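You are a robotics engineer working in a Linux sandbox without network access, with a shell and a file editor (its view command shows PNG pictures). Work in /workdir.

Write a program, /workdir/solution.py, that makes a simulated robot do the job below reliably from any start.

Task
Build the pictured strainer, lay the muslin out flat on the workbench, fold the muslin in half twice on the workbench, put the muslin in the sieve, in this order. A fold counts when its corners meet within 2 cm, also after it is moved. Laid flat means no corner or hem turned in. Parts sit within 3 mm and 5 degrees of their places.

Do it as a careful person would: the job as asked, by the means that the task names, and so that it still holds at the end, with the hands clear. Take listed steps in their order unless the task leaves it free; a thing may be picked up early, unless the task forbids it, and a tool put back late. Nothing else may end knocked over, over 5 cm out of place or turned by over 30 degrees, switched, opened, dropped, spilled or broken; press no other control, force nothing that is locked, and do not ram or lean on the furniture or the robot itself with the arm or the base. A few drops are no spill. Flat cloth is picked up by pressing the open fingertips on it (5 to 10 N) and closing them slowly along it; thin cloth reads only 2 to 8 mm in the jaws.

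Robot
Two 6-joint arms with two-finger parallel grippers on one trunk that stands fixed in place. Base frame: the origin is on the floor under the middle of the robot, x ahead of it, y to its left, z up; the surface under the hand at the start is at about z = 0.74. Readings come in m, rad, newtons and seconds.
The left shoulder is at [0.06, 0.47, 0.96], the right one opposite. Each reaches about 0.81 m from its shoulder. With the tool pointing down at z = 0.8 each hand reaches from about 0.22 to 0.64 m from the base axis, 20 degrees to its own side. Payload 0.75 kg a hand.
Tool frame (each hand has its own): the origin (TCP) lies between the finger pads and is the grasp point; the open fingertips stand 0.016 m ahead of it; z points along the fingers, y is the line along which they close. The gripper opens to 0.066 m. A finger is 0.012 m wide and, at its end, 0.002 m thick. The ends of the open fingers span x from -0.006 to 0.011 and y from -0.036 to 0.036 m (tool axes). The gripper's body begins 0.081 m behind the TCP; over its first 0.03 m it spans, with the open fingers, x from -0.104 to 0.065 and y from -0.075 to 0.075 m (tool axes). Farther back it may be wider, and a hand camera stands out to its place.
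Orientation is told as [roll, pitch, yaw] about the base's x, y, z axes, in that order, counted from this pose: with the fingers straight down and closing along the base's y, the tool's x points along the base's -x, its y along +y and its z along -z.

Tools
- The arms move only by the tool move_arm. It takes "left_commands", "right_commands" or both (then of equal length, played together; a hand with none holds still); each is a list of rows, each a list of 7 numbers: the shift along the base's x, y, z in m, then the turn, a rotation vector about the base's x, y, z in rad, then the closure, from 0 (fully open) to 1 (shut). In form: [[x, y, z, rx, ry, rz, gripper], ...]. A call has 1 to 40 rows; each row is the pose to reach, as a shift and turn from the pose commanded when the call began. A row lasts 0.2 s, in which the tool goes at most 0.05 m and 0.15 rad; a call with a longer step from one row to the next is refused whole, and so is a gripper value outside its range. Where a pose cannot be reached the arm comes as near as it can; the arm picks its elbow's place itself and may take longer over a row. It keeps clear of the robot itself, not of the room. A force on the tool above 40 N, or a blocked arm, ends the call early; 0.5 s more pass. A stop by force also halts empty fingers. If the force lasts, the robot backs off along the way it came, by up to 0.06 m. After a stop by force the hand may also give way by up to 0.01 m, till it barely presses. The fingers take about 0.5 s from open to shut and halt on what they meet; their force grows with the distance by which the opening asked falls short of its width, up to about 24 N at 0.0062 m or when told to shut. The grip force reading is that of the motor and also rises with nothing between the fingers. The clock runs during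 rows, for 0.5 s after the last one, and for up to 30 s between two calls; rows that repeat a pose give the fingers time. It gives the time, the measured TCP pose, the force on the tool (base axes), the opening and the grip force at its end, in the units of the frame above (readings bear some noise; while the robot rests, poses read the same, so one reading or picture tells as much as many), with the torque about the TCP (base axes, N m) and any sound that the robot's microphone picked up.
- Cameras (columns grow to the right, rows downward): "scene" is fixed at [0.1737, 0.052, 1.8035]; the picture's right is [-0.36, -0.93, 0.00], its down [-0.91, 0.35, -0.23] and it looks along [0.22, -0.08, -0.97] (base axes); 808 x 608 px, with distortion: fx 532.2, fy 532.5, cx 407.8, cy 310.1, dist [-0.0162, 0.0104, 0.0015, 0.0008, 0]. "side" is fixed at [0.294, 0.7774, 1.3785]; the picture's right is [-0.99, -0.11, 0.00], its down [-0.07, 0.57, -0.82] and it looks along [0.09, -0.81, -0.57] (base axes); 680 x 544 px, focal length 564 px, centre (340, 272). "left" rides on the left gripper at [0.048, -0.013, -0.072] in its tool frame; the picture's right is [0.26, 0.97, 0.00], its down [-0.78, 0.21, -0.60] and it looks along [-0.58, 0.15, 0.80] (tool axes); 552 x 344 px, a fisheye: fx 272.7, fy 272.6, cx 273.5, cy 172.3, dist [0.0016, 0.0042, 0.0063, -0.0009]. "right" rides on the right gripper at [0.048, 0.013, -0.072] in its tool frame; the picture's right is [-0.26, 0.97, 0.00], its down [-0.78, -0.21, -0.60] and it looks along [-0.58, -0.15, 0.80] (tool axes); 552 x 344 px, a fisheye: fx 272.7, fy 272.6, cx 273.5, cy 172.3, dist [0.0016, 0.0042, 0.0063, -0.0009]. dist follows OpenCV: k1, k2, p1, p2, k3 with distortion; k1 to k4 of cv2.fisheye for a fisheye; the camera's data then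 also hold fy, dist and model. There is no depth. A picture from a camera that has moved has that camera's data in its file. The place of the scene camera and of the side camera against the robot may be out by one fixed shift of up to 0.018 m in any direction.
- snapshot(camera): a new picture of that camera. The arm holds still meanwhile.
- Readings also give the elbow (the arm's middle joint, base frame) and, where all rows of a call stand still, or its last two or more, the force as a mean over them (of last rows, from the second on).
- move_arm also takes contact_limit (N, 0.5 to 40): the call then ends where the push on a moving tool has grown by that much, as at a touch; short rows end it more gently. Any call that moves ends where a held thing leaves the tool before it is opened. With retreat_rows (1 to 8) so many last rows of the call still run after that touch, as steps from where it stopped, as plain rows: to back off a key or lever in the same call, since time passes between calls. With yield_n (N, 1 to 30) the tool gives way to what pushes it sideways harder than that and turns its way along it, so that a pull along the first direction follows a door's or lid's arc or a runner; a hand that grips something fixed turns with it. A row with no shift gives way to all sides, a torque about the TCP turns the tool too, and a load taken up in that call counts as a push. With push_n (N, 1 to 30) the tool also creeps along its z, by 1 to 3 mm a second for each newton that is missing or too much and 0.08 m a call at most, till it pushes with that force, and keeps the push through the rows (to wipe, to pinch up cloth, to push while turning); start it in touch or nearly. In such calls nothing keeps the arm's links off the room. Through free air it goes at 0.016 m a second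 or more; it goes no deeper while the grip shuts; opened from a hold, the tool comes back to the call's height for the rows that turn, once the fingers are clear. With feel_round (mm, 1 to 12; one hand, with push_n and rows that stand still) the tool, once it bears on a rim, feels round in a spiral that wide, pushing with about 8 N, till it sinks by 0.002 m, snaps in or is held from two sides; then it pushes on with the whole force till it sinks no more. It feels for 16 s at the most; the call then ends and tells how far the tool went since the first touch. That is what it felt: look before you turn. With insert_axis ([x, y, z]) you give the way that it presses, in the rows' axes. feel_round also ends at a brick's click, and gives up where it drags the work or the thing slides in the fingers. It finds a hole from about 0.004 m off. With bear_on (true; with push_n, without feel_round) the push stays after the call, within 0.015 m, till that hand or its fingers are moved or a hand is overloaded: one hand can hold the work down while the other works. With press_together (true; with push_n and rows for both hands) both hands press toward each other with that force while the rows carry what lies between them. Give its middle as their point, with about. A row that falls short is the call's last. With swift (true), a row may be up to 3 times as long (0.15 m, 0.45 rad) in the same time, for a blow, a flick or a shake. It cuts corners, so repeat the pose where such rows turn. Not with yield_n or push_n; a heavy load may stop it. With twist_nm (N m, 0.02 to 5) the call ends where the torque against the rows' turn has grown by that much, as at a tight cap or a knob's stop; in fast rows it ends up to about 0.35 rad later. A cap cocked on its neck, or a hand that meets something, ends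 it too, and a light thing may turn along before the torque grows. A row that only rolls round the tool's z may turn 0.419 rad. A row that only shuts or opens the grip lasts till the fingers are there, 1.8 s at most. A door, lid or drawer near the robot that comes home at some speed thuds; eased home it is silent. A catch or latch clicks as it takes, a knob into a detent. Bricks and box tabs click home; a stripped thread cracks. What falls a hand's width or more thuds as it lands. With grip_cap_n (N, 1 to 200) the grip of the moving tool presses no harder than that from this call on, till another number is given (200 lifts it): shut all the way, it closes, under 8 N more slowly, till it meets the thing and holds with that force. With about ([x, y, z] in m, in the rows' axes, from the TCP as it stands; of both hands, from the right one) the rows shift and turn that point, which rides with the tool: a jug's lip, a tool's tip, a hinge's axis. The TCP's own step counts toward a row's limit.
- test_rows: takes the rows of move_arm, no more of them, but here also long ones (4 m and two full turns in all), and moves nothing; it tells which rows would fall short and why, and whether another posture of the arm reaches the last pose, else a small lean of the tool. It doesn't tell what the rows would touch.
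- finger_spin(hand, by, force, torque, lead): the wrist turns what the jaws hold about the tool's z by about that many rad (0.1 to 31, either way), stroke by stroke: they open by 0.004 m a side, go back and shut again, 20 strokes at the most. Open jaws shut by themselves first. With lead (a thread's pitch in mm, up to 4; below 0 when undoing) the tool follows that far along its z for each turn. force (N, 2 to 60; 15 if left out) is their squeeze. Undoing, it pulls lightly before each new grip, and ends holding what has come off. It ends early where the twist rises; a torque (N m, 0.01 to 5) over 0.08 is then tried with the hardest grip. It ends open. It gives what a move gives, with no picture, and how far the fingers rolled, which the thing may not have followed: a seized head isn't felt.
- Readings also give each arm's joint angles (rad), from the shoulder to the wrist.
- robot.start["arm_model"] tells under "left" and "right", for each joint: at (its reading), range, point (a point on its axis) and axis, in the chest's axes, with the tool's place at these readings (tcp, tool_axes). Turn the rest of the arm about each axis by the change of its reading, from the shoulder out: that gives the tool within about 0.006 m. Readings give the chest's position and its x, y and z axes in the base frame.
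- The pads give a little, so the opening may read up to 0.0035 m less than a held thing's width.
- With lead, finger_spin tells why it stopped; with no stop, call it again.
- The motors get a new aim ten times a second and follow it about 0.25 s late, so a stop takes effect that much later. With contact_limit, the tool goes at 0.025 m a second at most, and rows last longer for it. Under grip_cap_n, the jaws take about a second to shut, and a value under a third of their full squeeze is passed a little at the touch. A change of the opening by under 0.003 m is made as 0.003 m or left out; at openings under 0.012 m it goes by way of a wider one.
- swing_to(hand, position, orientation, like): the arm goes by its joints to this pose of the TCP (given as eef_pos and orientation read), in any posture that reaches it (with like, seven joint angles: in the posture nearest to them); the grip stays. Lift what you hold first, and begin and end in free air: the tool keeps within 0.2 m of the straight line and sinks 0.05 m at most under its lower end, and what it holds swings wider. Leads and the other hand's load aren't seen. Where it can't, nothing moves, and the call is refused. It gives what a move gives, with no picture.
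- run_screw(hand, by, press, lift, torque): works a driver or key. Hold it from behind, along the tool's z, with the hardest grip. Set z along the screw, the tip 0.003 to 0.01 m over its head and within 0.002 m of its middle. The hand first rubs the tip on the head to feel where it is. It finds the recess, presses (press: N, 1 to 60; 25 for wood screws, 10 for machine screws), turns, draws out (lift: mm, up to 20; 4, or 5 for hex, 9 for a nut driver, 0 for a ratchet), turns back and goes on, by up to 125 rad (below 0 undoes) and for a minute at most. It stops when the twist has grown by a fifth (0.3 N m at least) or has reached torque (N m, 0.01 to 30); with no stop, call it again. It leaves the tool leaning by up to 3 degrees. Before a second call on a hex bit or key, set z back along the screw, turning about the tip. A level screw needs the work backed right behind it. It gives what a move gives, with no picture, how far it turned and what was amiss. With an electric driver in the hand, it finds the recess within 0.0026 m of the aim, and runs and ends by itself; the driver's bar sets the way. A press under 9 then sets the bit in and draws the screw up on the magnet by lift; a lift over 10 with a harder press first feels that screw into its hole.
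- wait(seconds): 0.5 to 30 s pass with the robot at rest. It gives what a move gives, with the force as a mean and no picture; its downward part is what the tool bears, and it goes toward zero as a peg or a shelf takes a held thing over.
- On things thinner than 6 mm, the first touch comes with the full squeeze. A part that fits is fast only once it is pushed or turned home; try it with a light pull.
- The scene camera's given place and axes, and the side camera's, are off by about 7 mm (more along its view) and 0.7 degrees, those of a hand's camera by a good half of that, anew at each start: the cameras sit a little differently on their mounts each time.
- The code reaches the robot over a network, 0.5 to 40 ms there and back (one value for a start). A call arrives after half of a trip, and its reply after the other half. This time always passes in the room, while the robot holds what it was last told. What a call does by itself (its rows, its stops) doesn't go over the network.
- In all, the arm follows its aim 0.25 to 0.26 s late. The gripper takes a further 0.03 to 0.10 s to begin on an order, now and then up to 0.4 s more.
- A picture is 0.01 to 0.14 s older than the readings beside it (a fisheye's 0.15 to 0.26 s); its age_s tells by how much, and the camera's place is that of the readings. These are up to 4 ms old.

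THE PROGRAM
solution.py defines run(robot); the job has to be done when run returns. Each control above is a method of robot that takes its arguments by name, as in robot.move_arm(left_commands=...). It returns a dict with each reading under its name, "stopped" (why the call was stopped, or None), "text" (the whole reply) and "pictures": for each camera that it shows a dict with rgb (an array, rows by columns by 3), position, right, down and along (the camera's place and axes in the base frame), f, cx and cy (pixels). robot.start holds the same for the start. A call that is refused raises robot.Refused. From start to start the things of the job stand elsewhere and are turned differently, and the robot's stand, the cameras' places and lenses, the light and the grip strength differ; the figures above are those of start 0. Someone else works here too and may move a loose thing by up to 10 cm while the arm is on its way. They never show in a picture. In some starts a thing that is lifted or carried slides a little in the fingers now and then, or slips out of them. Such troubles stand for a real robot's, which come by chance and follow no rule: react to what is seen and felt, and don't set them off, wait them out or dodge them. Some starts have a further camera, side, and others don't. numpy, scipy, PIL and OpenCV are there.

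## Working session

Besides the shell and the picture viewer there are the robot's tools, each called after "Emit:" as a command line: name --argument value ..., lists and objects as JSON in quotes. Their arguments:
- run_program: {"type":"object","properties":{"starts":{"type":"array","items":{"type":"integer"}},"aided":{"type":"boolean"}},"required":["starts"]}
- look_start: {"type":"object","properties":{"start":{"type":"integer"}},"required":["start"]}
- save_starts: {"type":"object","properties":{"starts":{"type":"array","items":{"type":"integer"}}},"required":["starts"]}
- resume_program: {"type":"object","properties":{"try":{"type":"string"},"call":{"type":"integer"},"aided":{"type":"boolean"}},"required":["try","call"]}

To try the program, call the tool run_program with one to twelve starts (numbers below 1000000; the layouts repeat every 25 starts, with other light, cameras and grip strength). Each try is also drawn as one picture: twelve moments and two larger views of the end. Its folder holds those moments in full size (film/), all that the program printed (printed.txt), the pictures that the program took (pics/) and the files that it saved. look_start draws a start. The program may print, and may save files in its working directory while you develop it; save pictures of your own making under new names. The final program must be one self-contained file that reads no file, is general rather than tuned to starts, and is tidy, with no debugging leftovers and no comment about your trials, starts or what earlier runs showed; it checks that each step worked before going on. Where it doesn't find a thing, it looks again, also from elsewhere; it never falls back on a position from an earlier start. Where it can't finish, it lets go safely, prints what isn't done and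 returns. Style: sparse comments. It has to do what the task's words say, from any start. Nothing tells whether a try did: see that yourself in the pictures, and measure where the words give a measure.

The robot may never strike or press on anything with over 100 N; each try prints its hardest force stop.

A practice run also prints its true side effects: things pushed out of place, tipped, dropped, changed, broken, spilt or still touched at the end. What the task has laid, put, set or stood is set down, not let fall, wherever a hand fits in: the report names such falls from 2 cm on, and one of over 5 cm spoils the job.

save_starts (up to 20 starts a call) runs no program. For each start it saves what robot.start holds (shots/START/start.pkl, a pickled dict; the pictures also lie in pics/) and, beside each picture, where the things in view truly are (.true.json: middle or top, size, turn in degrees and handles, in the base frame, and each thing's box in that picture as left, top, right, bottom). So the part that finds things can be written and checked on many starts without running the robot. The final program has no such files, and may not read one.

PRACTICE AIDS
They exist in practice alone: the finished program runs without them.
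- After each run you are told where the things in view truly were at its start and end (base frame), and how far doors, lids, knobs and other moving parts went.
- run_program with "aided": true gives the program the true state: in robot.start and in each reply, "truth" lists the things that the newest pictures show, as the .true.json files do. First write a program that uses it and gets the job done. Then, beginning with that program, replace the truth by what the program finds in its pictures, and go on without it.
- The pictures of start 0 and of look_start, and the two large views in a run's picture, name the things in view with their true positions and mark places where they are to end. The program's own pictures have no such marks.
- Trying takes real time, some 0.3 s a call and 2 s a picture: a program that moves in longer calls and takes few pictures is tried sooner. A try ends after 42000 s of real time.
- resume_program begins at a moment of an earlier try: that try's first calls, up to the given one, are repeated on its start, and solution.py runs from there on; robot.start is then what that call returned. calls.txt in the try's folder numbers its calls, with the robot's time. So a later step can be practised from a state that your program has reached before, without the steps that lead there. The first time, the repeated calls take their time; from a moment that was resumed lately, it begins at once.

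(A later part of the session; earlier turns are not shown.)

```bash
cd /workdir && cat src/fold.py
```

```text
class Slip(Exception):
    pass


class Pinch:
    """Where the fingertips press, counted from the hem inward; how much lower the outer one stands; the force; the inner one's share of the closing."""

    def __init__(self, outer, inner, lower, force=7.0, share=0.0):
        self.inner, self.gap, self.rock, self.force, self.share = inner, inner - outer, -lower / (inner - outer), force, share


AT_HEM = [Pinch(-0.006, 0.024, 0.0006), Pinch(-0.007, 0.028, 0.0013), Pinch(-0.009, 0.038, 0.002)]
TOP_LAYER = [Pinch(0.01, depth, 0.0, 7.0, 0.5) for depth in (0.038, 0.044, 0.054)]
BOTH_LAYERS = [Pinch(-0.004, depth, 0.0003, 12.0) for depth in (0.034, 0.042)]


class Grip:
    """How a hand pinched the cloth: where, its lean, and its closing line's skew to the normal of the held edge."""

    def __init__(self, arm, T, p, e, normal):
        (yaw, tilt), bearing = yaw_and_tilt(T), arm.bearing(p)
        self.p, self.e, self.normal = p, e, normal
        self.skew = wrap(heading(e) - heading(normal))
        self.yaw, self.lean = bearing + wrap(yaw - bearing) - self.skew, tilt @ toward(yaw)

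    def face(self, normal):
        self.yaw, self.normal = self.yaw + wrap(heading(normal) - heading(self.normal)), normal

    def attitude(self, way=None):
        """Yaw and tilt that leave the cloth untwisted while it hangs, or while it runs from the fingers along a way."""
        if way is None:
            return self.yaw, self.lean * toward(self.yaw) + np.clip(self.skew, -1.2, 1.2) * turned(self.normal, np.pi / 2)
        skew = self.skew * np.sign(way @ self.normal)
        self.e = turned(way, np.clip(skew, -0.5, 0.5))
        return self.yaw + skew, self.lean * toward(self.yaw + skew)


class Scoop:
    """The left hand slanting along the bench's edge, so that its lower finger can dip beside it and pass under jutting cloth."""
    GAP, DIP, JUT = 0.06, 0.018, 0.021
    FINGER = np.array([[x * (0.0065 + 0.42 * back), y * (0.002 + 0.28 * back), -back] for x in (-1, 1) for y in (0, 1) for back in np.arange(0, 0.06, 0.002)])

    def __init__(self, ahead, yaw, slant, roll):
        self.R = spin(2, heading(ahead) + yaw) @ spin(1, roll) @ rot([-slant, 0, 0]) @ DOWN
        finger = self.FINGER @ self.R.T
        self.out = (finger[finger[:, 2] < self.DIP, :2] @ ahead).max() + 0.002
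        self.cost = 120 * max(self.out - 0.014, 0) + roll + 0.5 * abs(yaw - 0.5) - slant
        self.angles = np.round([yaw, slant, roll], 2)

    def pose(self, xy, height, opening=GAP):
        """The hand's pose with its lower fingertip at a place."""
        return frame(self.R, at(xy, BENCH + height) - self.R @ [0, opening / 2, TIP])


class Bench:
    """The free part of the bench: finds the muslin on it, and pinches, leads, drags and smooths it."""
    NEAR, FAR, EDGE, END = -0.232, 0.17, -0.12, -0.55
    BRINK, THICK = -0.239, 0.028

    def __init__(self, job):
        self.job, self.rig = job, job.rig
        self.left, self.right = job.rig.arms
        self.bench = job.board @ inv(BOARD_FROM_STAND)
        self.ahead, self.leftward = self.bench[:2, 0], self.bench[:2, 1]
        self.plan = Plan(self.bench[:2, 3] + [-0.34, -0.66], self.bench[:2, 3] + [0.28, -0.02], 0.001)
        u, w = self.local(self.plan.grid()).transpose(2, 0, 1)
        self.zone = (u > self.NEAR) & (u < self.FAR) & (w < self.EDGE) & (w > self.END)
        self.hands = Hands(self.rig, self.obstacles())
        self.home, self.grips = self.choose_home(), {}

    def world(self, uw):
        return apply(self.bench, at(uw, 0.0))[..., :2]

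    def local(self, xy):
        return apply(inv(self.bench), at(xy, 0.0))[..., :2]

    def strainer(self):
        tall = SEAT - BOARD + SIEVE_TALL
        points = [square(SIEVE, z, STEP, n=16).points for z in (tall, tall - 0.024, tall - 0.048, 0.02)]
        points += [[[a * 0.1, b * 0.1, z] for a, b in CORNERS for z in np.arange(0.03, 0.11, 0.015)]]
        return apply(self.job.stand, np.vstack(points))

    def obstacles(self):
        around = [np.linspace([self.NEAR, self.END, 0.045], [self.FAR, self.END, 0.045], 30), np.linspace([-0.18, -0.06, 0.012], [-0.18, 0.18, 0.012], 16)]
        around += [np.linspace([self.FAR + 0.02 + 0.3 * z, self.END, z], [self.FAR + 0.02 + 0.3 * z, 0.1, z], 40) for z in (0.05, 0.12, 0.19, 0.26)]
        return np.vstack([self.strainer(), apply(self.bench, np.vstack(around))])

    def choose_home(self):
        """Where the muslin's near left corner is to lie, so that both hands get to their places and the scene camera sees all of it."""
        u, w = np.meshgrid(np.arange(self.NEAR + 0.016, -0.16, 0.004), np.arange(self.END + SIDE + 0.04, self.EDGE - 0.02, 0.004))
        A = self.world(np.stack([u, w], -1).reshape(-1, 2))
        needs = (self.left, 0, 0.68), (self.left, SIDE * self.ahead, 0.775), (self.right, SIDE * self.ahead, 0.69)
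        spare = np.min([reach - norm(A + d - arm.shoulder[:2]) for arm, d, reach in needs], 0)
        eye, top = self.rig.scene_pose[:3, 3], self.strainer()
        shadow = self.local(eye + (top - eye) * (BENCH - eye[2]) / (top - eye)[:, 2:])[:, 1].min()
        return A[np.argmax(np.minimum(spare, 0) - 0.1 * norm(A - self.world([-0.19, -0.18])) - np.maximum(0.25 - A[:, 0], 0)
                           - 0.3 * np.clip(w.ravel() + 0.015 - shadow, 0, 0.03))]

    def follow_strainer(self):
        sieve, seen = find_sieve(self.rig.look(None, 'strainer'), SEAT)
        print('strainer', round(seen, 2), mm(self.local(sieve[:2, 3])), round(np.degrees(flat(sieve)[2] - flat(self.bench)[2])))
        if seen > 0.4:
            self.job.stand = level(flat(sieve), BOARD)
            self.hands.obstacles = self.obstacles()

    def make_room(self):
        """Pushes the strainer a little back on its board, by the socket of its near right leg, if the left hand has to lean past it."""
        arm, stand = self.right, self.job.stand
        way = unit(stand[:3, 0] + stand[:3, 1])
        length = min((0.048 - self.local(stand[:2, 3])[0]) / (way[:2] @ self.ahead), 0.1)
        if length > 0.015 and norm(self.home + 0.15 * self.ahead - self.left.shoulder[:2]) > 0.685:
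            socket = apply(stand, [-SOCKET, -SOCKET, 0.02]) - 0.0135 * way
            path = [arm.hold(socket + d * way + z * UP, lean=lean) for d, z, lean in ((-0.06, 0.22, 0.3), (-0.04, 0.12, 0.97), (-0.02, 0.03, 0.97), (-0.012, 0, 0.97))]
            self.rig.go(arm, *path, grip=1 - 0.02 / GAPE)
            self.rig.go(arm, arm.hold(socket + length * way, lean=0.97), step=0.006, gain=0)
            self.rig.go(arm, *path[::-1], self.job.rest(arm))
            self.follow_strainer()
            self.home = self.choose_home()

    def silhouette(self, view, height):
        clear = creamy(view) * (1 - cover(view, self.strainer()))
        mask = largest((self.plan.draw(view, BENCH + height, clear) > 0.5) & self.zone)
        bare = self.plan.draw(view, BENCH + height, green(view))
        return Patch(self.plan, mask, np.maximum(bare, ~self.zone)) if mask is not None and mask.sum() > 2000 else None

    def see(self, tag='', height=0.003):
        """The muslin from the scene camera, or from the right hand's if something hides a part of it."""
        patch = self.silhouette(self.rig.look(None, tag), height)
        if patch is None or np.sum(~patch.free) > 30:
            middle = self.home + SIDE / 2 * (self.ahead - self.leftward)
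            self.rig.go(self.right, peer(self.right, at(middle - 0.1 * toward(self.right.bearing(middle)), BENCH + 0.47), at(middle, BENCH)), step=0.048, grip=0.0)
            patch = self.silhouette(self.rig.look(self.right, 'overview'), height) or patch
        if patch is None:
            raise Failure('the muslin is not on the free part of the bench')
        return patch

    def close_up(self, arm, xy, tag='above'):
        view, plan = self.rig.look(arm, tag), Plan(xy - 0.06, xy + 0.06, 0.0005)
        cloth, bare = (plan.draw(view, BENCH + 0.002, layer * (1 - fingers(view))) for layer in (creamy(view), green(view)))
        mask = largest(cloth > 0.5)
        return Patch(plan, mask, bare) if mask is not None and mask.sum() > 400 else None

    def wish(self, arm, xy, height, yaw=None, lean=0.25, **options):
        """Fingertips over a place, leaning a little away from the other hand."""
        yaw = arm.bearing(xy) if yaw is None else yaw
        return Wish(at(xy, BENCH + height), yaw, lean * np.cos(yaw - self.facing(arm, xy)) * toward(yaw), **options)

    def facing(self, arm, xy):
        return heading(toward(arm.bearing(xy)) - 0.5 * arm.side * self.leftward)

    def visit(self, poses, height=0.07, **options):
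        """Takes empty hands to poses, over the top of whatever is in the way."""
        routes = {}
        for arm, T in poses.items():
            a, b = arm.tip, tip_of(T)
            path = self.local(a + np.linspace(0, 1, 20)[:, None] * (b - a))
            z = BENCH + (0.22 if np.any((path[:, 1] > -0.15) & (path[:, 0] > -0.2)) else height) * (norm((b - a)[:2]) > 0.06)
            routes[arm] = [at(a, max(a[2], z)), at(b, max(b[2], z))], T
        return self.hands.travel(routes, 0.048, **options)

    def withdraw(self, *arms):
        spots = {self.left: self.world([-0.25, 0.11]), self.right: self.world([-0.15, -0.58])}
        poses = self.hands.stances({arm: self.wish(arm, spots[arm], 0.25) for arm in arms or self.rig.arms})
        self.visit(poses, 0.1, grip=0.2)
        for arm, T in poses.items():
            if not arm.synced:
                self.rig.swing(arm, T)

    def aim(self, T, corner, depth):
        """T shifted to where the inner finger is to press near a corner, and the closing line into the cloth."""
        e = T[:2, 1] * np.sign(T[:2, 1] @ corner.inward + 1e-9)
        return shifted(T, at(corner.p + depth * unit(corner.inward + e) - tip_of(T)[:2], 0.0)), at(e, 0.0)

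    def grasps(self, corners, how):
        def work(T, corner):
            T, e = self.aim(T, corner, depth)
            return [shifted(rocked(T, e, how.rock), -d * e) for d in (how.gap / 2, how.share * how.gap)]

        wishes, depth = {}, how.inner
        for arm, c in corners.items():
            turn = np.clip(c.slant, -0.7, 0.7)
            p, facing = c.p + 0.7 * depth * turned(c.inward, turn / 2), self.facing(arm, c.p)
            yaw = facing + wrap(heading(c.inward) + turn - np.pi / 2 - facing, np.pi)
            wishes[arm] = self.wish(arm, p, 0, yaw, 0.0, level=True, turns=(-1.05 - turn, 1.05 - turn), flip=True, work=lambda T, c=c: work(T, c))
        return {arm: self.aim(T, corners[arm], depth) for arm, T in self.hands.stances(wishes, True).items()}

    def can_pinch(self, corners, how=AT_HEM[0]):
        try:
            return bool(self.grasps(corners, how))
        except Failure:
            return False

    def stroke(self, grasps, how, gaps, lift):
        """Presses the fingertips down while they shut or open through these gaps, one of them staying where it is."""
        gaps = np.r_[[gaps[0]] * 2, gaps, [gaps[-1]] * 3]
        poses = {arm: [shifted(rocked(T, e, how.rock), (g / 2 + how.share * (how.gap - g)) * (how.rock * UP - e)) for g in gaps] for arm, (T, e) in grasps.items()}
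        self.rig.move({arm: [shifted(way[0], z * UP) for z in (0.02, 0.005)] for arm, way in poses.items()}, 0.02, grip=1 - gaps[0] / GAPE)
        push = np.r_[0, 0.5, np.ones(len(gaps) - 3), 0.3][:, None] * -how.force * UP
        self.rig.play(poses, {arm: 1 - gaps / GAPE for arm in poses}, {arm: push for arm in poses}, dogged=True)
        self.rig.move({arm: [shifted(way[-1], lift * UP)] for arm, way in poses.items()}, 0.014, dogged=True, gain=0)

    def pinch(self, corners, how, box):
        """Finds each corner again from close by and pinches it; gives the corners as found."""
        grasps, found = self.grasps(corners, how), {}
        self.visit({arm: shifted(T, 0.03 * UP - 0.02 * at(T[:2, 2], 0.0) - 0.7 * how.inner * e) for arm, (T, e) in grasps.items()}, grip=0.2)
        for arm, corner in corners.items():
            near = self.close_up(arm, corner.p + 0.02 * corner.inward)
            found[arm] = near.confirm(corner) if near else corner
            T, e = grasps[arm] = self.aim(grasps[arm][0], found[arm], how.inner)
            offset = near.align(box, 0.012)[0] - box[0] if near and box is not None else 0
            self.grips[arm] = Grip(arm, T, tip_of(T)[:2] - offset, e[:2], turned(corner.inward, corner.slant))
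        self.stroke(grasps, how, np.linspace(how.gap, 0, 7), 0.016)
        dev_pinch(self, grasps, how)
        return found

    def holds(self, arm):
        return arm.grip == 1 and arm.width > DEV['thin']

    def take(self, corners, ways, box=None):
        for how in ways:
            if self.can_pinch(corners, how):
                corners = {arm: c for arm, c in self.pinch(corners, how, box).items() if not self.holds(arm)}
                if not corners:
                    return
                self.release(*corners)
        raise Slip

    def release(self, *arms):
        """Opens the hands away from the cloth, so that its tips fall outward."""
        plans = {}
        for arm in arms:
            outward, slant = at(unit(arm.pose[:2, 1]), 0.0) * -np.sign(arm.pose[:2, 1] @ self.grips[arm].e), abs(arm.pose[2, 1])
            track = np.array([(4, 0), (8, 0), (8, 0), (12, 10), (15, 40)]) + slant * np.array([(0, 5), (0, 10), (15, 12), (20, 0), (20, 0)])
            plans[arm] = [shifted(arm.pose, d * outward + z * UP) for d, z in track / 1000]
        self.rig.play(plans, {arm: [1 - 0.024 / GAPE] * 5 for arm in arms}, gain=0, dogged=True)

    def slide(self, places, gap=0.055, turn=0.0):
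        """Presses the right hand's fingertips on the cloth and slides it over the bench through some places, turning evenly on the way."""
        arm, start = self.right, places[0]
        steps = np.vstack([start] + [np.linspace(a, b, int(norm(b - a) / 0.013) + 2) for a, b in zip(places, places[1:])] + [places[-1]] * 2)
        moves = np.diff(steps, axis=0, prepend=[start])
        turns = turn * np.cumsum(norm(moves)) / (norm(moves).sum() + 1e-6)

        def way(T):
            return [level([*p, a]) @ level([*-start, 0]) @ T for p, a in zip(steps, turns)]

        T = self.hands.stances({arm: self.wish(arm, start, 0.001, heading(self.ahead) + 0.3 - turn, 0.0, level=True, turns=(-0.6, 1.2), work=lambda T: way(T)[::-2])})[arm]
        self.visit({arm: shifted(T, 0.04 * UP)}, grip=1 - gap / GAPE)
        self.rig.go(arm, shifted(T, 0.002 * UP), step=0.015)
        self.rig.play({arm: way(T)}, forces={arm: [-2 * UP, *at(150 * moves[1:-1], -5.0), -UP]}, dogged=True)
        if turn:
            self.rig.play({arm: [shifted(way(T)[-1], at(np.clip(places[-1] - arm.tip[:2], -0.01, 0.01), 0.0))] * 2}, forces={arm: [-4 * UP, -UP]}, dogged=True)
        print('  slide', len(places), mm(self.local(places[-1]) - self.local(start)), round(np.degrees(turn)), 'miss', mm(self.local(arm.tip[:2]) - self.local(places[-1])))
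        self.rig.go(arm, shifted(way(T)[-1], 0.04 * UP), step=0.015, dogged=True, gain=0)
< truncated lines 257-319 >
....ahead, length + 0.025), at(-self.leftward, 0.0)
        self.hoist({self.left: top, self.right: top + np.clip(norm(self.left.tip - self.right.tip), 0.19, 0.21) * across})
        span, short = self.stretch(), at(self.left.tip - top, 0.0)
        dev_hang(self)
        track = first + np.array([short + at((far - 0.01) * self.ahead, length), at(0.025 * self.ahead, 0.024), 0.012 * UP])
        self.lead({self.left: track, self.right: track + span * across}, self.ahead, 0.03)
        return span < SIDE - 0.005

    def drape(self, places):
        """Draws the lower half of the cloth up over the bench's edge; from these places it would hang down to home."""
        out = self.NEAR - 0.024 - self.local(self.home)[0]
        self.hoist({arm: p + at(out * self.ahead, 0.025) for arm, p in places.items()})
        track = [(out, -0.06), (0.05, -0.075), (0.11, -0.09), (SIDE / 2 + 0.012, -0.095), (SIDE / 2 + 0.004, 0.01 - SIDE / 2)]
        self.draw(places, self.ahead, track, None, 0.025)

    def spread(self, hand, ways):
        """Lays a heap out by two corners. Whichever corner hung lowest lies furthest away afterwards, and is next to the one at home."""
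        print('  spread', hand)
        for attempt in range(3):
            corners = self.see('heap', 0.01).corners()
            first = max(corners, key=lambda c: c.p @ (0.5 * self.leftward - 0.85 * self.ahead) + 0.012 * c.turn)
            seconds = sorted(corners, key=lambda c: c.p @ (self.leftward if hand > 0 else -self.ahead) - 0.004 * c.turn)
            if not hand:
                self.take({self.right: seconds[0]}, ways)
                self.rig.go(self.right, shifted(self.right.pose, 0.06 * UP))
                break
            for second in seconds[:3 if attempt and norm(first.p - self.home) < 0.035 else 1]:
                if self.can_pinch(self.pair(first, second, hand), ways[0]):
                    self.take_edge(self.pair(first, second, hand), None, ways)
                    return self.lay()
            self.slide([first.p + 0.022 * first.inward, self.home + 0.012 * (self.ahead - self.leftward)], 0.013)
        return False

    def iron(self, box, over=True):
        """Slides the cloth home, by way of letting its near half hang over the bench's edge; that undoes its tucks and pleats."""
        start, shift = box.mean(0) + 0.03 * over * self.ahead, self.home - box[0]
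        u, w = self.local(box + shift).T
        shift += np.clip(self.NEAR + 0.02 - u.min(), 0.008, 0.06) * self.ahead - np.clip(w.max() + 0.008 - self.EDGE, 0, 0.04) * self.leftward
        brink = self.world([self.NEAR + 0.04, self.local(start + shift)[1]])
        self.slide([start, *[brink] * (2 if over else 0), start + shift])

    def edge_from_home(self, patch, box, hand):
        """The corners at the ends of the near or of the left side, if the hands can pinch them."""
        tips = patch.tips(box)
        corners = self.pair(tips[0], tips[hand], hand)
        return corners if self.local(np.array([tips[0].p, tips[hand].p]))[:, 0].min() > self.NEAR + 0.004 and self.can_pinch(corners) else None

    def flatten(self, first=(1, AT_HEM)):
        """Works on the muslin until it lies flat; gives its near corners and its box."""
        spreads = itertools.chain([first], itertools.cycle([(-1, TOP_LAYER), (-1, TOP_LAYER), (0, TOP_LAYER), (1, AT_HEM)]))
        laid, slid, relays = False, False, 0
        for _ in range(60):
            patch = self.see('state')
            box, share = patch.square(self.leftward - self.ahead), patch.area / SIDE ** 2
            faults = np.maximum(patch.flaws(box) - 0.005, [patch.bluntness(tip) for tip in patch.tips(box)])
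            dev_state(self, patch, box, faults)
            near, left = (share > 0.78 and self.edge_from_home(patch, box, hand) for hand in (1, -1))
            if near and share > 0.9 and faults.max() < (0.007 if laid else min(0.01 + 0.002 * relays, 0.018)):
                return near, box
            try:
                if laid and share > 0.5 or share > 0.78 and not near and not slid:
                    over, laid, slid = laid, False, not laid
                    self.iron(box, over)
                    continue
                edge = relays % 5 < 4 and (relays % 2 and near or left or near)
                laid, slid, relays = False, False, relays + (share > 0.78)
                if edge:
                    print('  relay', 'A' if edge is near else 'B')
                    self.take_edge(edge)
                laid = self.lay() if edge else self.spread(*next(spreads))
            except Slip:
                print('  SLIP')
            self.put_down()
        raise Failure('the muslin does not lie flat')

    def land(self, box, spots, along, height, track=((0.04, 0.036), (0.012, 0.01), (0, 0))):
        """Sets the held edge down on the lower layer; spots are its places on that layer's box, which the hands' cameras follow."""
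        shifts = {arm: np.zeros(2) for arm in spots}
        for d, h in track:
            self.draw({arm: at(p + shifts[arm], height) for arm, p in spots.items()}, along, [(d, h)], along, 0.01 + 0.4 * d)
            for arm, p in spots.items():
                near = self.close_up(arm, p + shifts[arm], 'land')
                if near:
                    shifts[arm] = near.align(box + shifts[arm], 0.015)[0] - box[0]
            print('  land', *[mm(s @ self.bench[:2, :2]) for s in shifts.values()])

    def first_fold(self, corners, box):
        """Lifts the near edge, lays the lower half of the cloth down and the upper half back on it."""
        self.take_edge(corners, box)
        along, normal, width, length = *unit(box[[1, 3]] - box[0]), *norm(box[[1, 3]] - box[0])
        places = {arm: at(self.home - (grip.p - box[0]) @ along * self.leftward, (box[3] - grip.p) @ normal) for arm, grip in self.grips.items()}
        for _ in range(3):
            self.drape(places)
            hem = self.home + np.array([[0, 0], [width, 0], [width, 0.1], [0, 0.1]]) @ [-self.leftward, self.ahead]
            patch = self.silhouette(self.rig.look(None, 'half'), 0.003)
            hem = patch.align(hem, 0.04, 0.04, (3, 0, 1)) if patch else hem
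            flaws = patch.flaws(hem + [[0], [0], [0.1], [0.1]] * unit(hem[3] - hem[0]), 0.07)[:2] if patch else np.zeros(2)
            dev_half(self, hem, flaws)
            if flaws.max() < 0.014:
                break
        axes = unit(hem[[1, 3]] - hem[0])
        spots = {arm: hem[0] + [(self.home - p[:2]) @ self.leftward - 0.003, length - p[2] - 0.004] @ axes for arm, p in places.items()}
        self.land(hem, spots, axes[1], 0.012)
        dev_held(self)
        self.release(self.left, self.right)
        dev_tips(self, 'raw1')
        self.withdraw()

    def folded(self, width):
        """The cloth's silhouette and box, if it lies folded to this width."""
        patch = self.see('folded', 0.005)
        box = patch.quad(self.leftward - self.ahead)
        misfit = norm(np.roll(box, -1, 0) - box) - [width, SIDE / 2] * 2
        print('  folded', mm(misfit), mm(patch.flaws(box)), mm([patch.bluntness(tip) for tip in patch.tips(box)]))
        if np.abs(misfit).max() > 0.025:
            raise Slip
        return patch, box

    def second_fold(self, patch, box):
        """Lays the right end of the strip over on its left end."""
        arm = self.right
        along, normal = unit(box[1] - box[0]), turned(unit(box[2] - box[1]), np.pi / 2)
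        self.take({arm: patch.tip(box[1] + DEV['aside'] * unit(box[2] - box[1]), normal)}, BOTH_LAYERS, box)
        p = self.grips[arm].p
        spot = ((box[1] - p) @ along + 0.003) * along + cross(along, p - box[1]) * unit(box[3] - box[0])
        self.draw({arm: at(p, 0.0)}, -along, DEV['track'], along, 0.015)
        dev_hang(self)
        seen = self.silhouette(self.rig.look(None, 'half'), 0.003)
        stub = box[[0, 0, 3, 3]] + [[0], [0.1], [0.1], [0]] * along
        stub = seen.align(stub, 0.025, 0.04, (2, 3, 0)) if seen else stub
        print('  stub', mm(self.local(stub[0]) - self.local(box[0])))
        self.land(stub, {arm: stub[0] + spot}, along, 0.02, ((0.04, 0.016), (0.012, 0.014), (0, 0.012), (0, 0)))
        dev_tips(self, 'held2')
        self.release(arm)
        self.rig.look(arm, 'released')
        self.withdraw(arm)

    def plan_scoop(self, w):
        """The best way to scoop under a hem that crosses the bench's edge at w."""
        arm, angles = self.left, np.mgrid[-0.2:0.61:0.1, 0.45:0.91:0.075, 0:0.51:0.05].reshape(3, -1).T
        for scoop in sorted((Scoop(self.ahead, *a) for a in angles), key=lambda scoop: scoop.cost):
            outer, inner, last = self.world([[self.BRINK - scoop.out - 0.003, w + d] for d in (0.016, -0.03)] + [[self.BRINK, w - 0.036]])
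            poses = [scoop.pose(outer, 0.02), scoop.pose(outer, -scoop.DIP), scoop.pose(inner, -scoop.DIP), scoop.pose(last, 0.003, 0)]
            body = np.vstack([apply(T, HAND_CORNERS[16:]) for T in poses])
            if (body[:, 0].min() > 0.145 and body[:, 2].min() > BENCH + 0.008
                    and all(arm.reaches(T, 0.01) and np.isfinite(arm.awkward(T[None, :3, :3], T[None, :3, 3])) and gap_to(T, self.hands.obstacles) > 0.002 for T in poses)
                    and self.rig.allows(arm, [shifted(poses[0], 0.2 * UP), *poses[1:]])):
                print('  stance', scoop.angles, mm(scoop.out))
                return scoop
        raise Failure('there is no room to pick the folded muslin up')

    def see_brink(self, w):
        """Where the left hand's camera has the bench's edge and a hem that crosses it near w, and how far the cloth juts."""
        view = self.rig.look(self.left, 'brink')
        eye, (u, v) = at(self.local(view.eye), view.eye[2] - BENCH), np.mgrid[-0.045:0.025:0.0005, 0.03:-0.06:-0.0005]
        pixels = view.project(at(self.world(np.stack([self.BRINK + u, w + v], -1)), BENCH + 0.001))
        cloth, bare, light = (sample(np.float32(layer), pixels) for layer in (creamy(view), green(view), tints(view)[..., 2]))
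        hem = np.argmax(np.cumsum(0.5 - cloth[88:108].mean(0)))
        beside = bare[:, max(hem - 30, 0):max(hem - 6, 1)] > 0.5
        if not 8 < hem < 130 or beside.mean() < 0.1:
            raise Slip
        under = self.BRINK + u[np.argmax(np.cumsum(0.5 - beside.mean(1))), 0]
        brink = eye[0] + (under - eye[0]) * (1 + self.THICK / eye[2])
        rises = ndimage.gaussian_filter((light - 0.3 * bare)[:, hem + 16:hem + 44], 1.5, order=(1, 0))
        end = self.BRINK + np.median(u[np.argmax(rises, 0), 0])
        print('  brink', mm([brink - self.BRINK, v[0, hem], brink - end]), '#', view.number)
        return np.array([brink, w + v[0, hem]]), brink - end

    def shove(self, box, goal):
        """Slides the cloth from a box to another near the bench's edge, pressing so far off its middle that it turns by itself."""
        shift, turn, (along, normal) = (goal - box).mean(0), wrap(heading(goal[1] - goal[0]) - heading(box[1] - box[0])), unit(box[[1, 3]] - box[0])
        aside = np.clip((0.27 * norm(box[2] - box[0])) ** 2 * turn / min(shift @ normal, -0.005), *np.array([-0.27, 0.27]) * norm(box[1] - box[0]))
        start = box[:2].mean(0) + 0.05 * normal + aside * along
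        self.slide([start, goal[0] + turned(start - box[0], turn)], 0.05, turn + 1e-6)

    def jut(self, box, scoop, w):
        """Slides the cloth till its near left corner juts over the bench's edge; gives its box and where its left side crosses that edge."""
        slant = np.clip((self.EDGE - w) / norm(box[3] - box[0]), 0.12, 0.25)
        corner = self.world([self.BRINK - scoop.JUT - 0.012 * slant, w - scoop.JUT * slant])
        for attempt in range(4):
            goal = corner + turned(box - box[0], slant + heading(-self.leftward) - heading(box[1] - box[0]))
            self.shove(box, goal)
            patch, box = self.silhouette(self.rig.look(None, 'jut'), 0.004), goal
            for reach in (0.025, 0.01) if patch else ():
                box = patch.align(box, reach, 0.1, (1, 2, 3))
            print('  jutted', mm(self.local(box[0]) - self.local(corner)), round(np.degrees(heading(box[1] - box[0]) - heading(-self.leftward))), '#', len(LOG))
            self.visit({self.left: scoop.pose(self.world([self.BRINK - 0.012, w + 0.016]), 0.025)}, grip=1 - scoop.GAP / GAPE)
            spot, jut = self.see_brink(w)
            if abs(jut - scoop.JUT) < 0.004 + 0.001 * attempt:
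                return box, spot - [0, scoop.out * slant]
            corner += ((box[0] - corner) @ self.ahead + jut - scoop.JUT) * self.ahead
            self.withdraw(self.left)
        raise Slip

    def scoop(self, box, deep=0.026):
        """Takes the four loose corners by their faces, with one finger passing under them all."""
        arm, w = self.left, self.local(self.home)[1]
        scoop = self.plan_scoop(w)
        (box, spot), out, dip, gap = self.jut(box, scoop, w), scoop.out, scoop.DIP, scoop.GAP
        track = [(out, 0.012, h) for h in (0.005, -0.01, -dip, -dip)] + [(out, d, -dip) for d in np.linspace(0.004, -deep, 4)]
        track += [(u, -deep - d, h) for u, d, h in ((out - 0.001, 0.001, -0.012), (0.011, 0.002, -0.005), (0.009, 0.005, 0.002), (0.005, 0.007, 0.005))]
        gaps = np.r_[[gap] * len(track), np.linspace(gap, 0, 8), 0, 0]
        poses = [scoop.pose(self.world(spot + [-u, d]), h, g) for (u, d, h), g in zip(track + track[-1:] * 10, gaps)]
        self.rig.play({arm: poses[:4]}, gain=0, dogged=True)
        dev_low(self, spot)
        self.rig.play({arm: poses[4:8]}, gain=0, dogged=True)
        dev_low(self, spot)
        self.rig.play({arm: poses[8:]}, {arm: 1 - gaps[8:] / GAPE}, gain=0, dogged=True)
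        dev_scooped(self)
        if arm.width < DEV['thin']:
            raise Slip
        self.grips[arm] = Grip(arm, arm.pose, box[0] + [0.017, 0.014] @ unit(box[[1, 3]] - box[0]), -unit(arm.pose[:2, 1]), unit(box[2] - box[0]))

    def carry(self):
        """Lifts the packet by its loose corners and lays it in the sieve."""
        arm, length, mesh = self.left, SIDE / np.sqrt(2) - 0.024, SEAT + MESH - BENCH
        way = unit(self.ahead - self.leftward)
        way = max(unit(np.array(CORNERS) @ self.job.stand[:2, :2].T), key=lambda d: d @ way)
        self.draw({arm: at(arm.tip, 0.0)}, way, [(0.025, 0.05), (0.05, 0.12), (0.06, length), (0.03, mesh + length + 0.06)], None, 0.025)
        dev_tips(self, 'up')
        self.grips[arm].face(way)
        end = {arm: at(self.job.stand[:2, 3] - (length / 2 - 0.018) * way - 0.006 * turned(way, np.pi / 2) - 0.014 * self.leftward, mesh)}
        self.draw(end, way, [(length + 0.02, length + 0.06), (length + 0.02, length + 0.02)])
        side(self.rig, 'hang')
        self.draw(end, way, [(length + 0.015, length), (length - 0.015, length - 0.012), (0.35 * length, 0.5 * length), (0, 0.012)], way, 0.02)
        self.rig.look(arm, 'laid')
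        dev_tips(self, 'down')
        self.release(arm)
```

```bash
cd /workdir && cat src/exp28.py src/job.py src/cloth.py
```

```text
def run(robot):
    job=Job(robot);rig=job.rig
    job.calibrate();save_state(job)
    b=Builder(job)
    try: b.legs();b.sieve()
    except Failure as e:
        print('FAIL',e);return
    save_state(job,'built.pkl');print('built',round(rig.clock))
    f=Folder(job);print('home',mm(f.local(f.home)));DEV['limit']=rig.clock+380
    try:
        f.make_room();f.withdraw();first=(1,AT_HEM)
        for k in range(3):
            try:
                f.first_fold(*f.flatten(first));first=(1,TOP_LAYER)
                f.iron(f.folded(SIDE)[1]);dev_tips(f,'iron1')
                patch,box=f.folded(SIDE);dev_inspect(f,box,{f.left:0,f.right:1},'inspect1')
                f.second_fold(patch,box);dev_tips(f,'fold2');first=(0,TOP_LAYER)
                patch,box=f.folded(SIDE/2);dev_inspect(f,box,{f.right:0},'inspect2')
                f.scoop(box);f.carry();rig.look(f.left,'inspect3');f.withdraw();dev_tips(f,'end');trace_build('  end', dev_sieve(None, rig.look()), [dev_leg(None, None, c)[1:] for c in CORNERS])
                return
            except Slip as e:
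                import traceback;print('SLIP',traceback.extract_tb(e.__traceback__)[-1].name);f.put_down()
                if rig.clock>DEV['limit']-150: return
    except Exception as e:
        import traceback;print('FAIL',repr(e),[(x.name,x.lineno) for x in traceback.extract_tb(e.__traceback__)])


class Job:
    def __init__(self, robot):
        self.rig = Rig(robot)
        self.left, self.right = self.rig.arms
        self.stand = self.board = None

    def rest(self, arm):
        return frame(rotz(arm.side * 0.2) @ DOWN, [0.22, arm.side * 0.55, 1.1])

    def park(self, *arms):
        arms = [arm for arm in arms or self.rig.arms if apart(arm.pose, self.rest(arm))[0] > 0.03 or not arm.synced]
        paths = {arm: [shifted(arm.pose, max(1.0 - arm.p[2], 0) * UP), self.rest(arm)] for arm in arms if arm.synced or arm.p[2] < 0.97}
        if paths:
            self.rig.move(paths, step=0.048)
        for arm in arms:
            if not arm.synced:
                self.rig.swing(arm, self.rest(arm))

    def calibrate(self):
        for _ in range(3):
            self.park()
            self.rig.scene_pose = None
            scene = self.rig.look()
            stand, seen = find_stand(scene)
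            if seen < 0.45:
                continue
            survey = Survey(self.rig, scene, stand)
            for arm in self.rig.arms:
                good = survey.calibrate(arm)
                self.park(arm)
                if not good:
                    break
            else:
                self.stand, self.board = survey.part(0, survey.x), survey.part(1, survey.x)
                self.survey = survey
                return
        raise Failure('the drip stand was not found')

    def relocate(self):
        """Parks the hands and follows the stand and the board if they have been moved."""
        self.park()
        view = self.rig.look()
        near = locate(view, STAND_EDGES, flat(self.stand), BOARD, 0.009, 0.06)
        stand, seen = near if near[1] > 0.55 else max(near, find_stand(view), key=lambda fit: fit[1])
        if seen > 0.4 and norm(apply(stand, STAND_EDGES.points) - apply(self.stand, STAND_EDGES.points)).max() > 0.003:
            self.stand = stand
        board, sure = locate(view, BOARD_EDGES, flat(self.board), BOARD, 0.009, 0.06)
        if sure < 0.5:
            board, sure = locate(view, BOARD_EDGES, flat(self.stand @ BOARD_FROM_STAND), BOARD, 0.03, 0.15)
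        trace_build('relocate', seen, sure, (stand - self.stand)[:2, 3] * 1000, (board - self.board)[:2, 3] * 1000)
        if sure > 0.5 and apart(board, self.board)[0] > 0.003:
            self.board = board


SIDE = 0.272


def cross(a, b):
    return a[..., 0] * b[..., 1] - a[..., 1] * b[..., 0]


def turned(v, a):
    return v @ spin(2, a)[:2, :2].T


def line_through(points):
    fit = cv2.fitLine(np.float32(points * 1000), cv2.DIST_L1, 0, 0.01, 0.01).ravel().astype(float)
    return fit[2:] / 1000, fit[:2]


def meeting(first, second):
    (p, d), (q, e) = first, second
    return p + d * cross(q - p, e) / (cross(d, e) or 1e-9)


def creamy(view):
    """How much each pixel looks like the muslin rather than the bench, the wood or the robot."""
    a, b, light = tints(view).transpose(2, 0, 1)
    return ramp(a, 0.04, 0.18) * ramp(a - 0.5 * b, 0.44, 0.36) * ramp(light - 3 * b, -1.1, -0.7)


def green(view):
    return ramp(tints(view)[..., 0], 0.13, 0.07)


def largest(mask):
    labels, n = ndimage.label(cv2.morphologyEx(mask.astype(np.uint8), cv2.MORPH_OPEN, np.ones((3, 3), np.uint8)))
    return ndimage.binary_fill_holes(labels == 1 + np.argmax(np.bincount(labels.ravel())[1:])) if n else None


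class Corner:
    """A point of a silhouette, the direction into the cloth, the outline's turn there, and the slant at which to pinch it."""

    def __init__(self, p, inward, turn=np.pi / 2, slant=0.0):
        self.p, self.inward, self.turn, self.slant = p, inward, turn, slant

    def slanted(self, slant):
        return Corner(self.p, self.inward, self.turn, slant)


class Patch:
    """The muslin's silhouette, as an anticlockwise line of points a millimetre apart; free marks those beside bare bench."""

    def __init__(self, plan, mask, bare):
        self.plan, self.mask, self.bare, self.area = plan, np.float32(mask), np.float32(bare * ~mask), mask.sum() * plan.step ** 2
        self.middle = plan.world(np.argwhere(mask).mean(0)[::-1])
        rim = max(cv2.findContours(mask.astype(np.uint8), cv2.RETR_EXTERNAL, cv2.CHAIN_APPROX_NONE)[0], key=len)[:, 0]
        rim = ndimage.gaussian_filter1d(plan.world(rim), 1.5, axis=0, mode='wrap')
        rim = rim if cross(rim, np.roll(rim, -1, 0)).sum() > 0 else rim[::-1]
        rim = np.vstack([rim, rim[:1]])
        run = np.r_[0, np.cumsum(norm(np.diff(rim, axis=0)))]
        self.rim = np.stack([np.interp(np.arange(0, run[-1], 0.001), run, rim[:, k]) for k in (0, 1)], -1)
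        self.along = unit(np.roll(self.rim, -4, 0) - np.roll(self.rim, 4, 0))
        outside = self.rim + 0.005 * self.along[:, ::-1] * [1, -1]
        self.free = sample(self.bare, plan.cell(outside)[None], cv2.BORDER_CONSTANT)[0] > 0.5

    def corners(self, n=15, least=0.5):
        back, ahead = np.roll(self.rim, n, 0) - self.rim, np.roll(self.rim, -n, 0) - self.rim
        turn = np.arctan2(cross(-back, ahead), np.sum(-back * ahead, -1))
        peaks = np.flatnonzero((turn == ndimage.maximum_filter1d(turn, 2 * n - 5, mode='wrap')) & (turn > least))
        return [Corner(self.rim[i], unit(unit(back[i]) + unit(ahead[i])), turn[i]) for i in peaks]

    def edge(self, a, b, reach, trim=0.15):
        """The points of the outline that run along the middle of a line."""
        way = unit(b - a)
        share = (self.rim - a) @ way / norm(b - a)
        return self.rim[self.free & (np.abs(share - 0.5) < 0.5 - trim) & (np.abs(cross(way, self.rim - a)) < reach) & (self.along @ way > 0.8)]

    def quad(self, first):
        """Where the four sides would meet if they ran on straight, anticlockwise from the corner that lies furthest one way."""
        box = cv2.boxPoints(cv2.minAreaRect(np.float32(self.rim * 1000))).astype(float) / 1000
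        box = box if cross(box[1] - box[0], box[2] - box[1]) > 0 else box[::-1]
        box, lines = np.roll(box, -np.argmax(box @ first), 0), []
        for a, b in zip(box, np.roll(box, -1, 0)):
            points = self.edge(a, b, 0.05)
            lines.append(line_through(points if len(points) > 30 else np.array([a, b])))
        return np.array([meeting(lines[k], lines[k - 1]) for k in range(4)])

    def square(self, first):
        """The square that the cloth would fill if it lay flat, anticlockwise from the corner that lies furthest one way."""
        rim, out = self.rim[::3], self.along[::3, ::-1] * [1, -1]

        def place(axis):
            s = rim @ axis
            ends = s.min() + SIDE / 2, s.max() - SIDE / 2
            middles = np.arange(min(ends) - 0.02, max(ends) + 0.02, 0.002)
            beyond = np.abs(s - middles[:, None]) - SIDE / 2
            score = np.sum((np.abs(out @ axis) > 0.97) * (1 - 0.2 * out @ first) * np.exp(-(beyond / 0.004) ** 2) - (beyond > 0.007), 1)
            return score.max(), middles[np.argmax(score)] * axis

        angles = np.radians(np.arange(180))
        scores, middles = zip(*map(place, toward(angles).T))
        k = np.argmax(np.add(scores[:90], scores[90:]))
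        middle, axes = middles[k] + middles[k + 90], SIDE / 2 * toward(angles[[k, k + 90]]).T

        def shape(x):
            return np.array([[1 + x[3], x[5] + x[2]], [x[5] - x[2], 1 + x[4]]]) @ axes

        def beyond(x):
            return (np.abs((rim - middle - x[:2]) @ inv(shape(x))).max(1) - 1) * SIDE / 2

        x, _ = solve(beyond, np.zeros(6), [0.01, 0.01, 0.05, 0.01, 0.01, 0.006], np.full(len(rim), 8e3), 0.005)
        box = middle + x[:2] + np.array([[1, 1], [-1, 1], [-1, -1], [1, -1]]) @ shape(x)
        return np.roll(box, -np.argmax(box @ first), 0)

    def align(self, box, reach, turn=1e-4, sides=(0, 1, 2, 3)):
        """A box moved so that some of its sides lie on the outline."""
        rows, misses, middle = [np.zeros(3)], [0.0], box.mean(0)
        for k in sides:
            points, normal = self.edge(box[k], box[k - 3], reach, 0.07), turned(unit(box[k - 3] - box[k]), np.pi / 2)
            rows += [[*normal, cross(p - middle, normal)] for p in points]
            misses += list((points - box[k]) @ normal)
        x, rows = np.zeros(3), np.array(rows)
        for scale in (reach, 0.005):
            x, _ = solve(lambda x: rows @ x - misses, x, [reach / 2, reach / 2, turn], np.full(len(rows), 2e4), scale)
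        return middle + x[:2] + turned(box - middle, x[2])

    def flaws(self, box, reach=SIDE / 2):
        """For each corner of a box, the side of a square as large as what the cloth lacks or has too much near it."""
        cells = np.stack(np.meshgrid(*[np.arange(-0.02, reach, 0.001)] * 2), -1)
        depth, out = cells.min(-1), []
        for k, p in enumerate(box):
            sides = box[[k - 1, k - 3]] - p
            filled, bare = (sample(layer, self.plan.cell(p + cells @ unit(sides))) for layer in (self.mask, self.bare))
            wrong = bare * (depth > 0.003 + 0.02 * cells.max(-1)) + filled * (depth < -0.005)
            out.append(0.001 * np.sqrt(np.sum(wrong * np.all(cells < norm(sides) / 2, -1))))
        return np.array(out)

    def tip(self, p, inward):
        """The outermost point of the outline along a line through p."""
        return Corner(self.rim[np.argmin((self.rim - p) @ inward + 0.7 * np.abs(cross(inward, self.rim - p)))], inward)

    def tips(self, quad):
        return [self.tip(p, unit(unit(quad[k - 1] - p) + unit(quad[k - 3] - p))) for k, p in enumerate(quad)]

    def bluntness(self, corner):
        """How far a corner stays short of where the hems on either side of it would meet."""
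        around = np.roll(self.rim, -np.argmin(norm(self.rim - corner.p)), 0)
        return (corner.p - meeting(line_through(around[18:50]), line_through(around[-50:-18]))) @ corner.inward

    def confirm(self, corner):
        """A corner from another picture, as this one has it if it shows it well."""
        seen = self.tip(corner.p, corner.inward)
        around = np.argmin(norm(self.rim - seen.p)) + np.arange(-5, 6)
        close = norm(seen.p - corner.p) < (0.012 if corner.turn == np.pi / 2 else 0.006)
        return Corner(seen.p, corner.inward, corner.turn, corner.slant) if close and self.free[around % len(self.free)].mean() > 0.7 else corner
```

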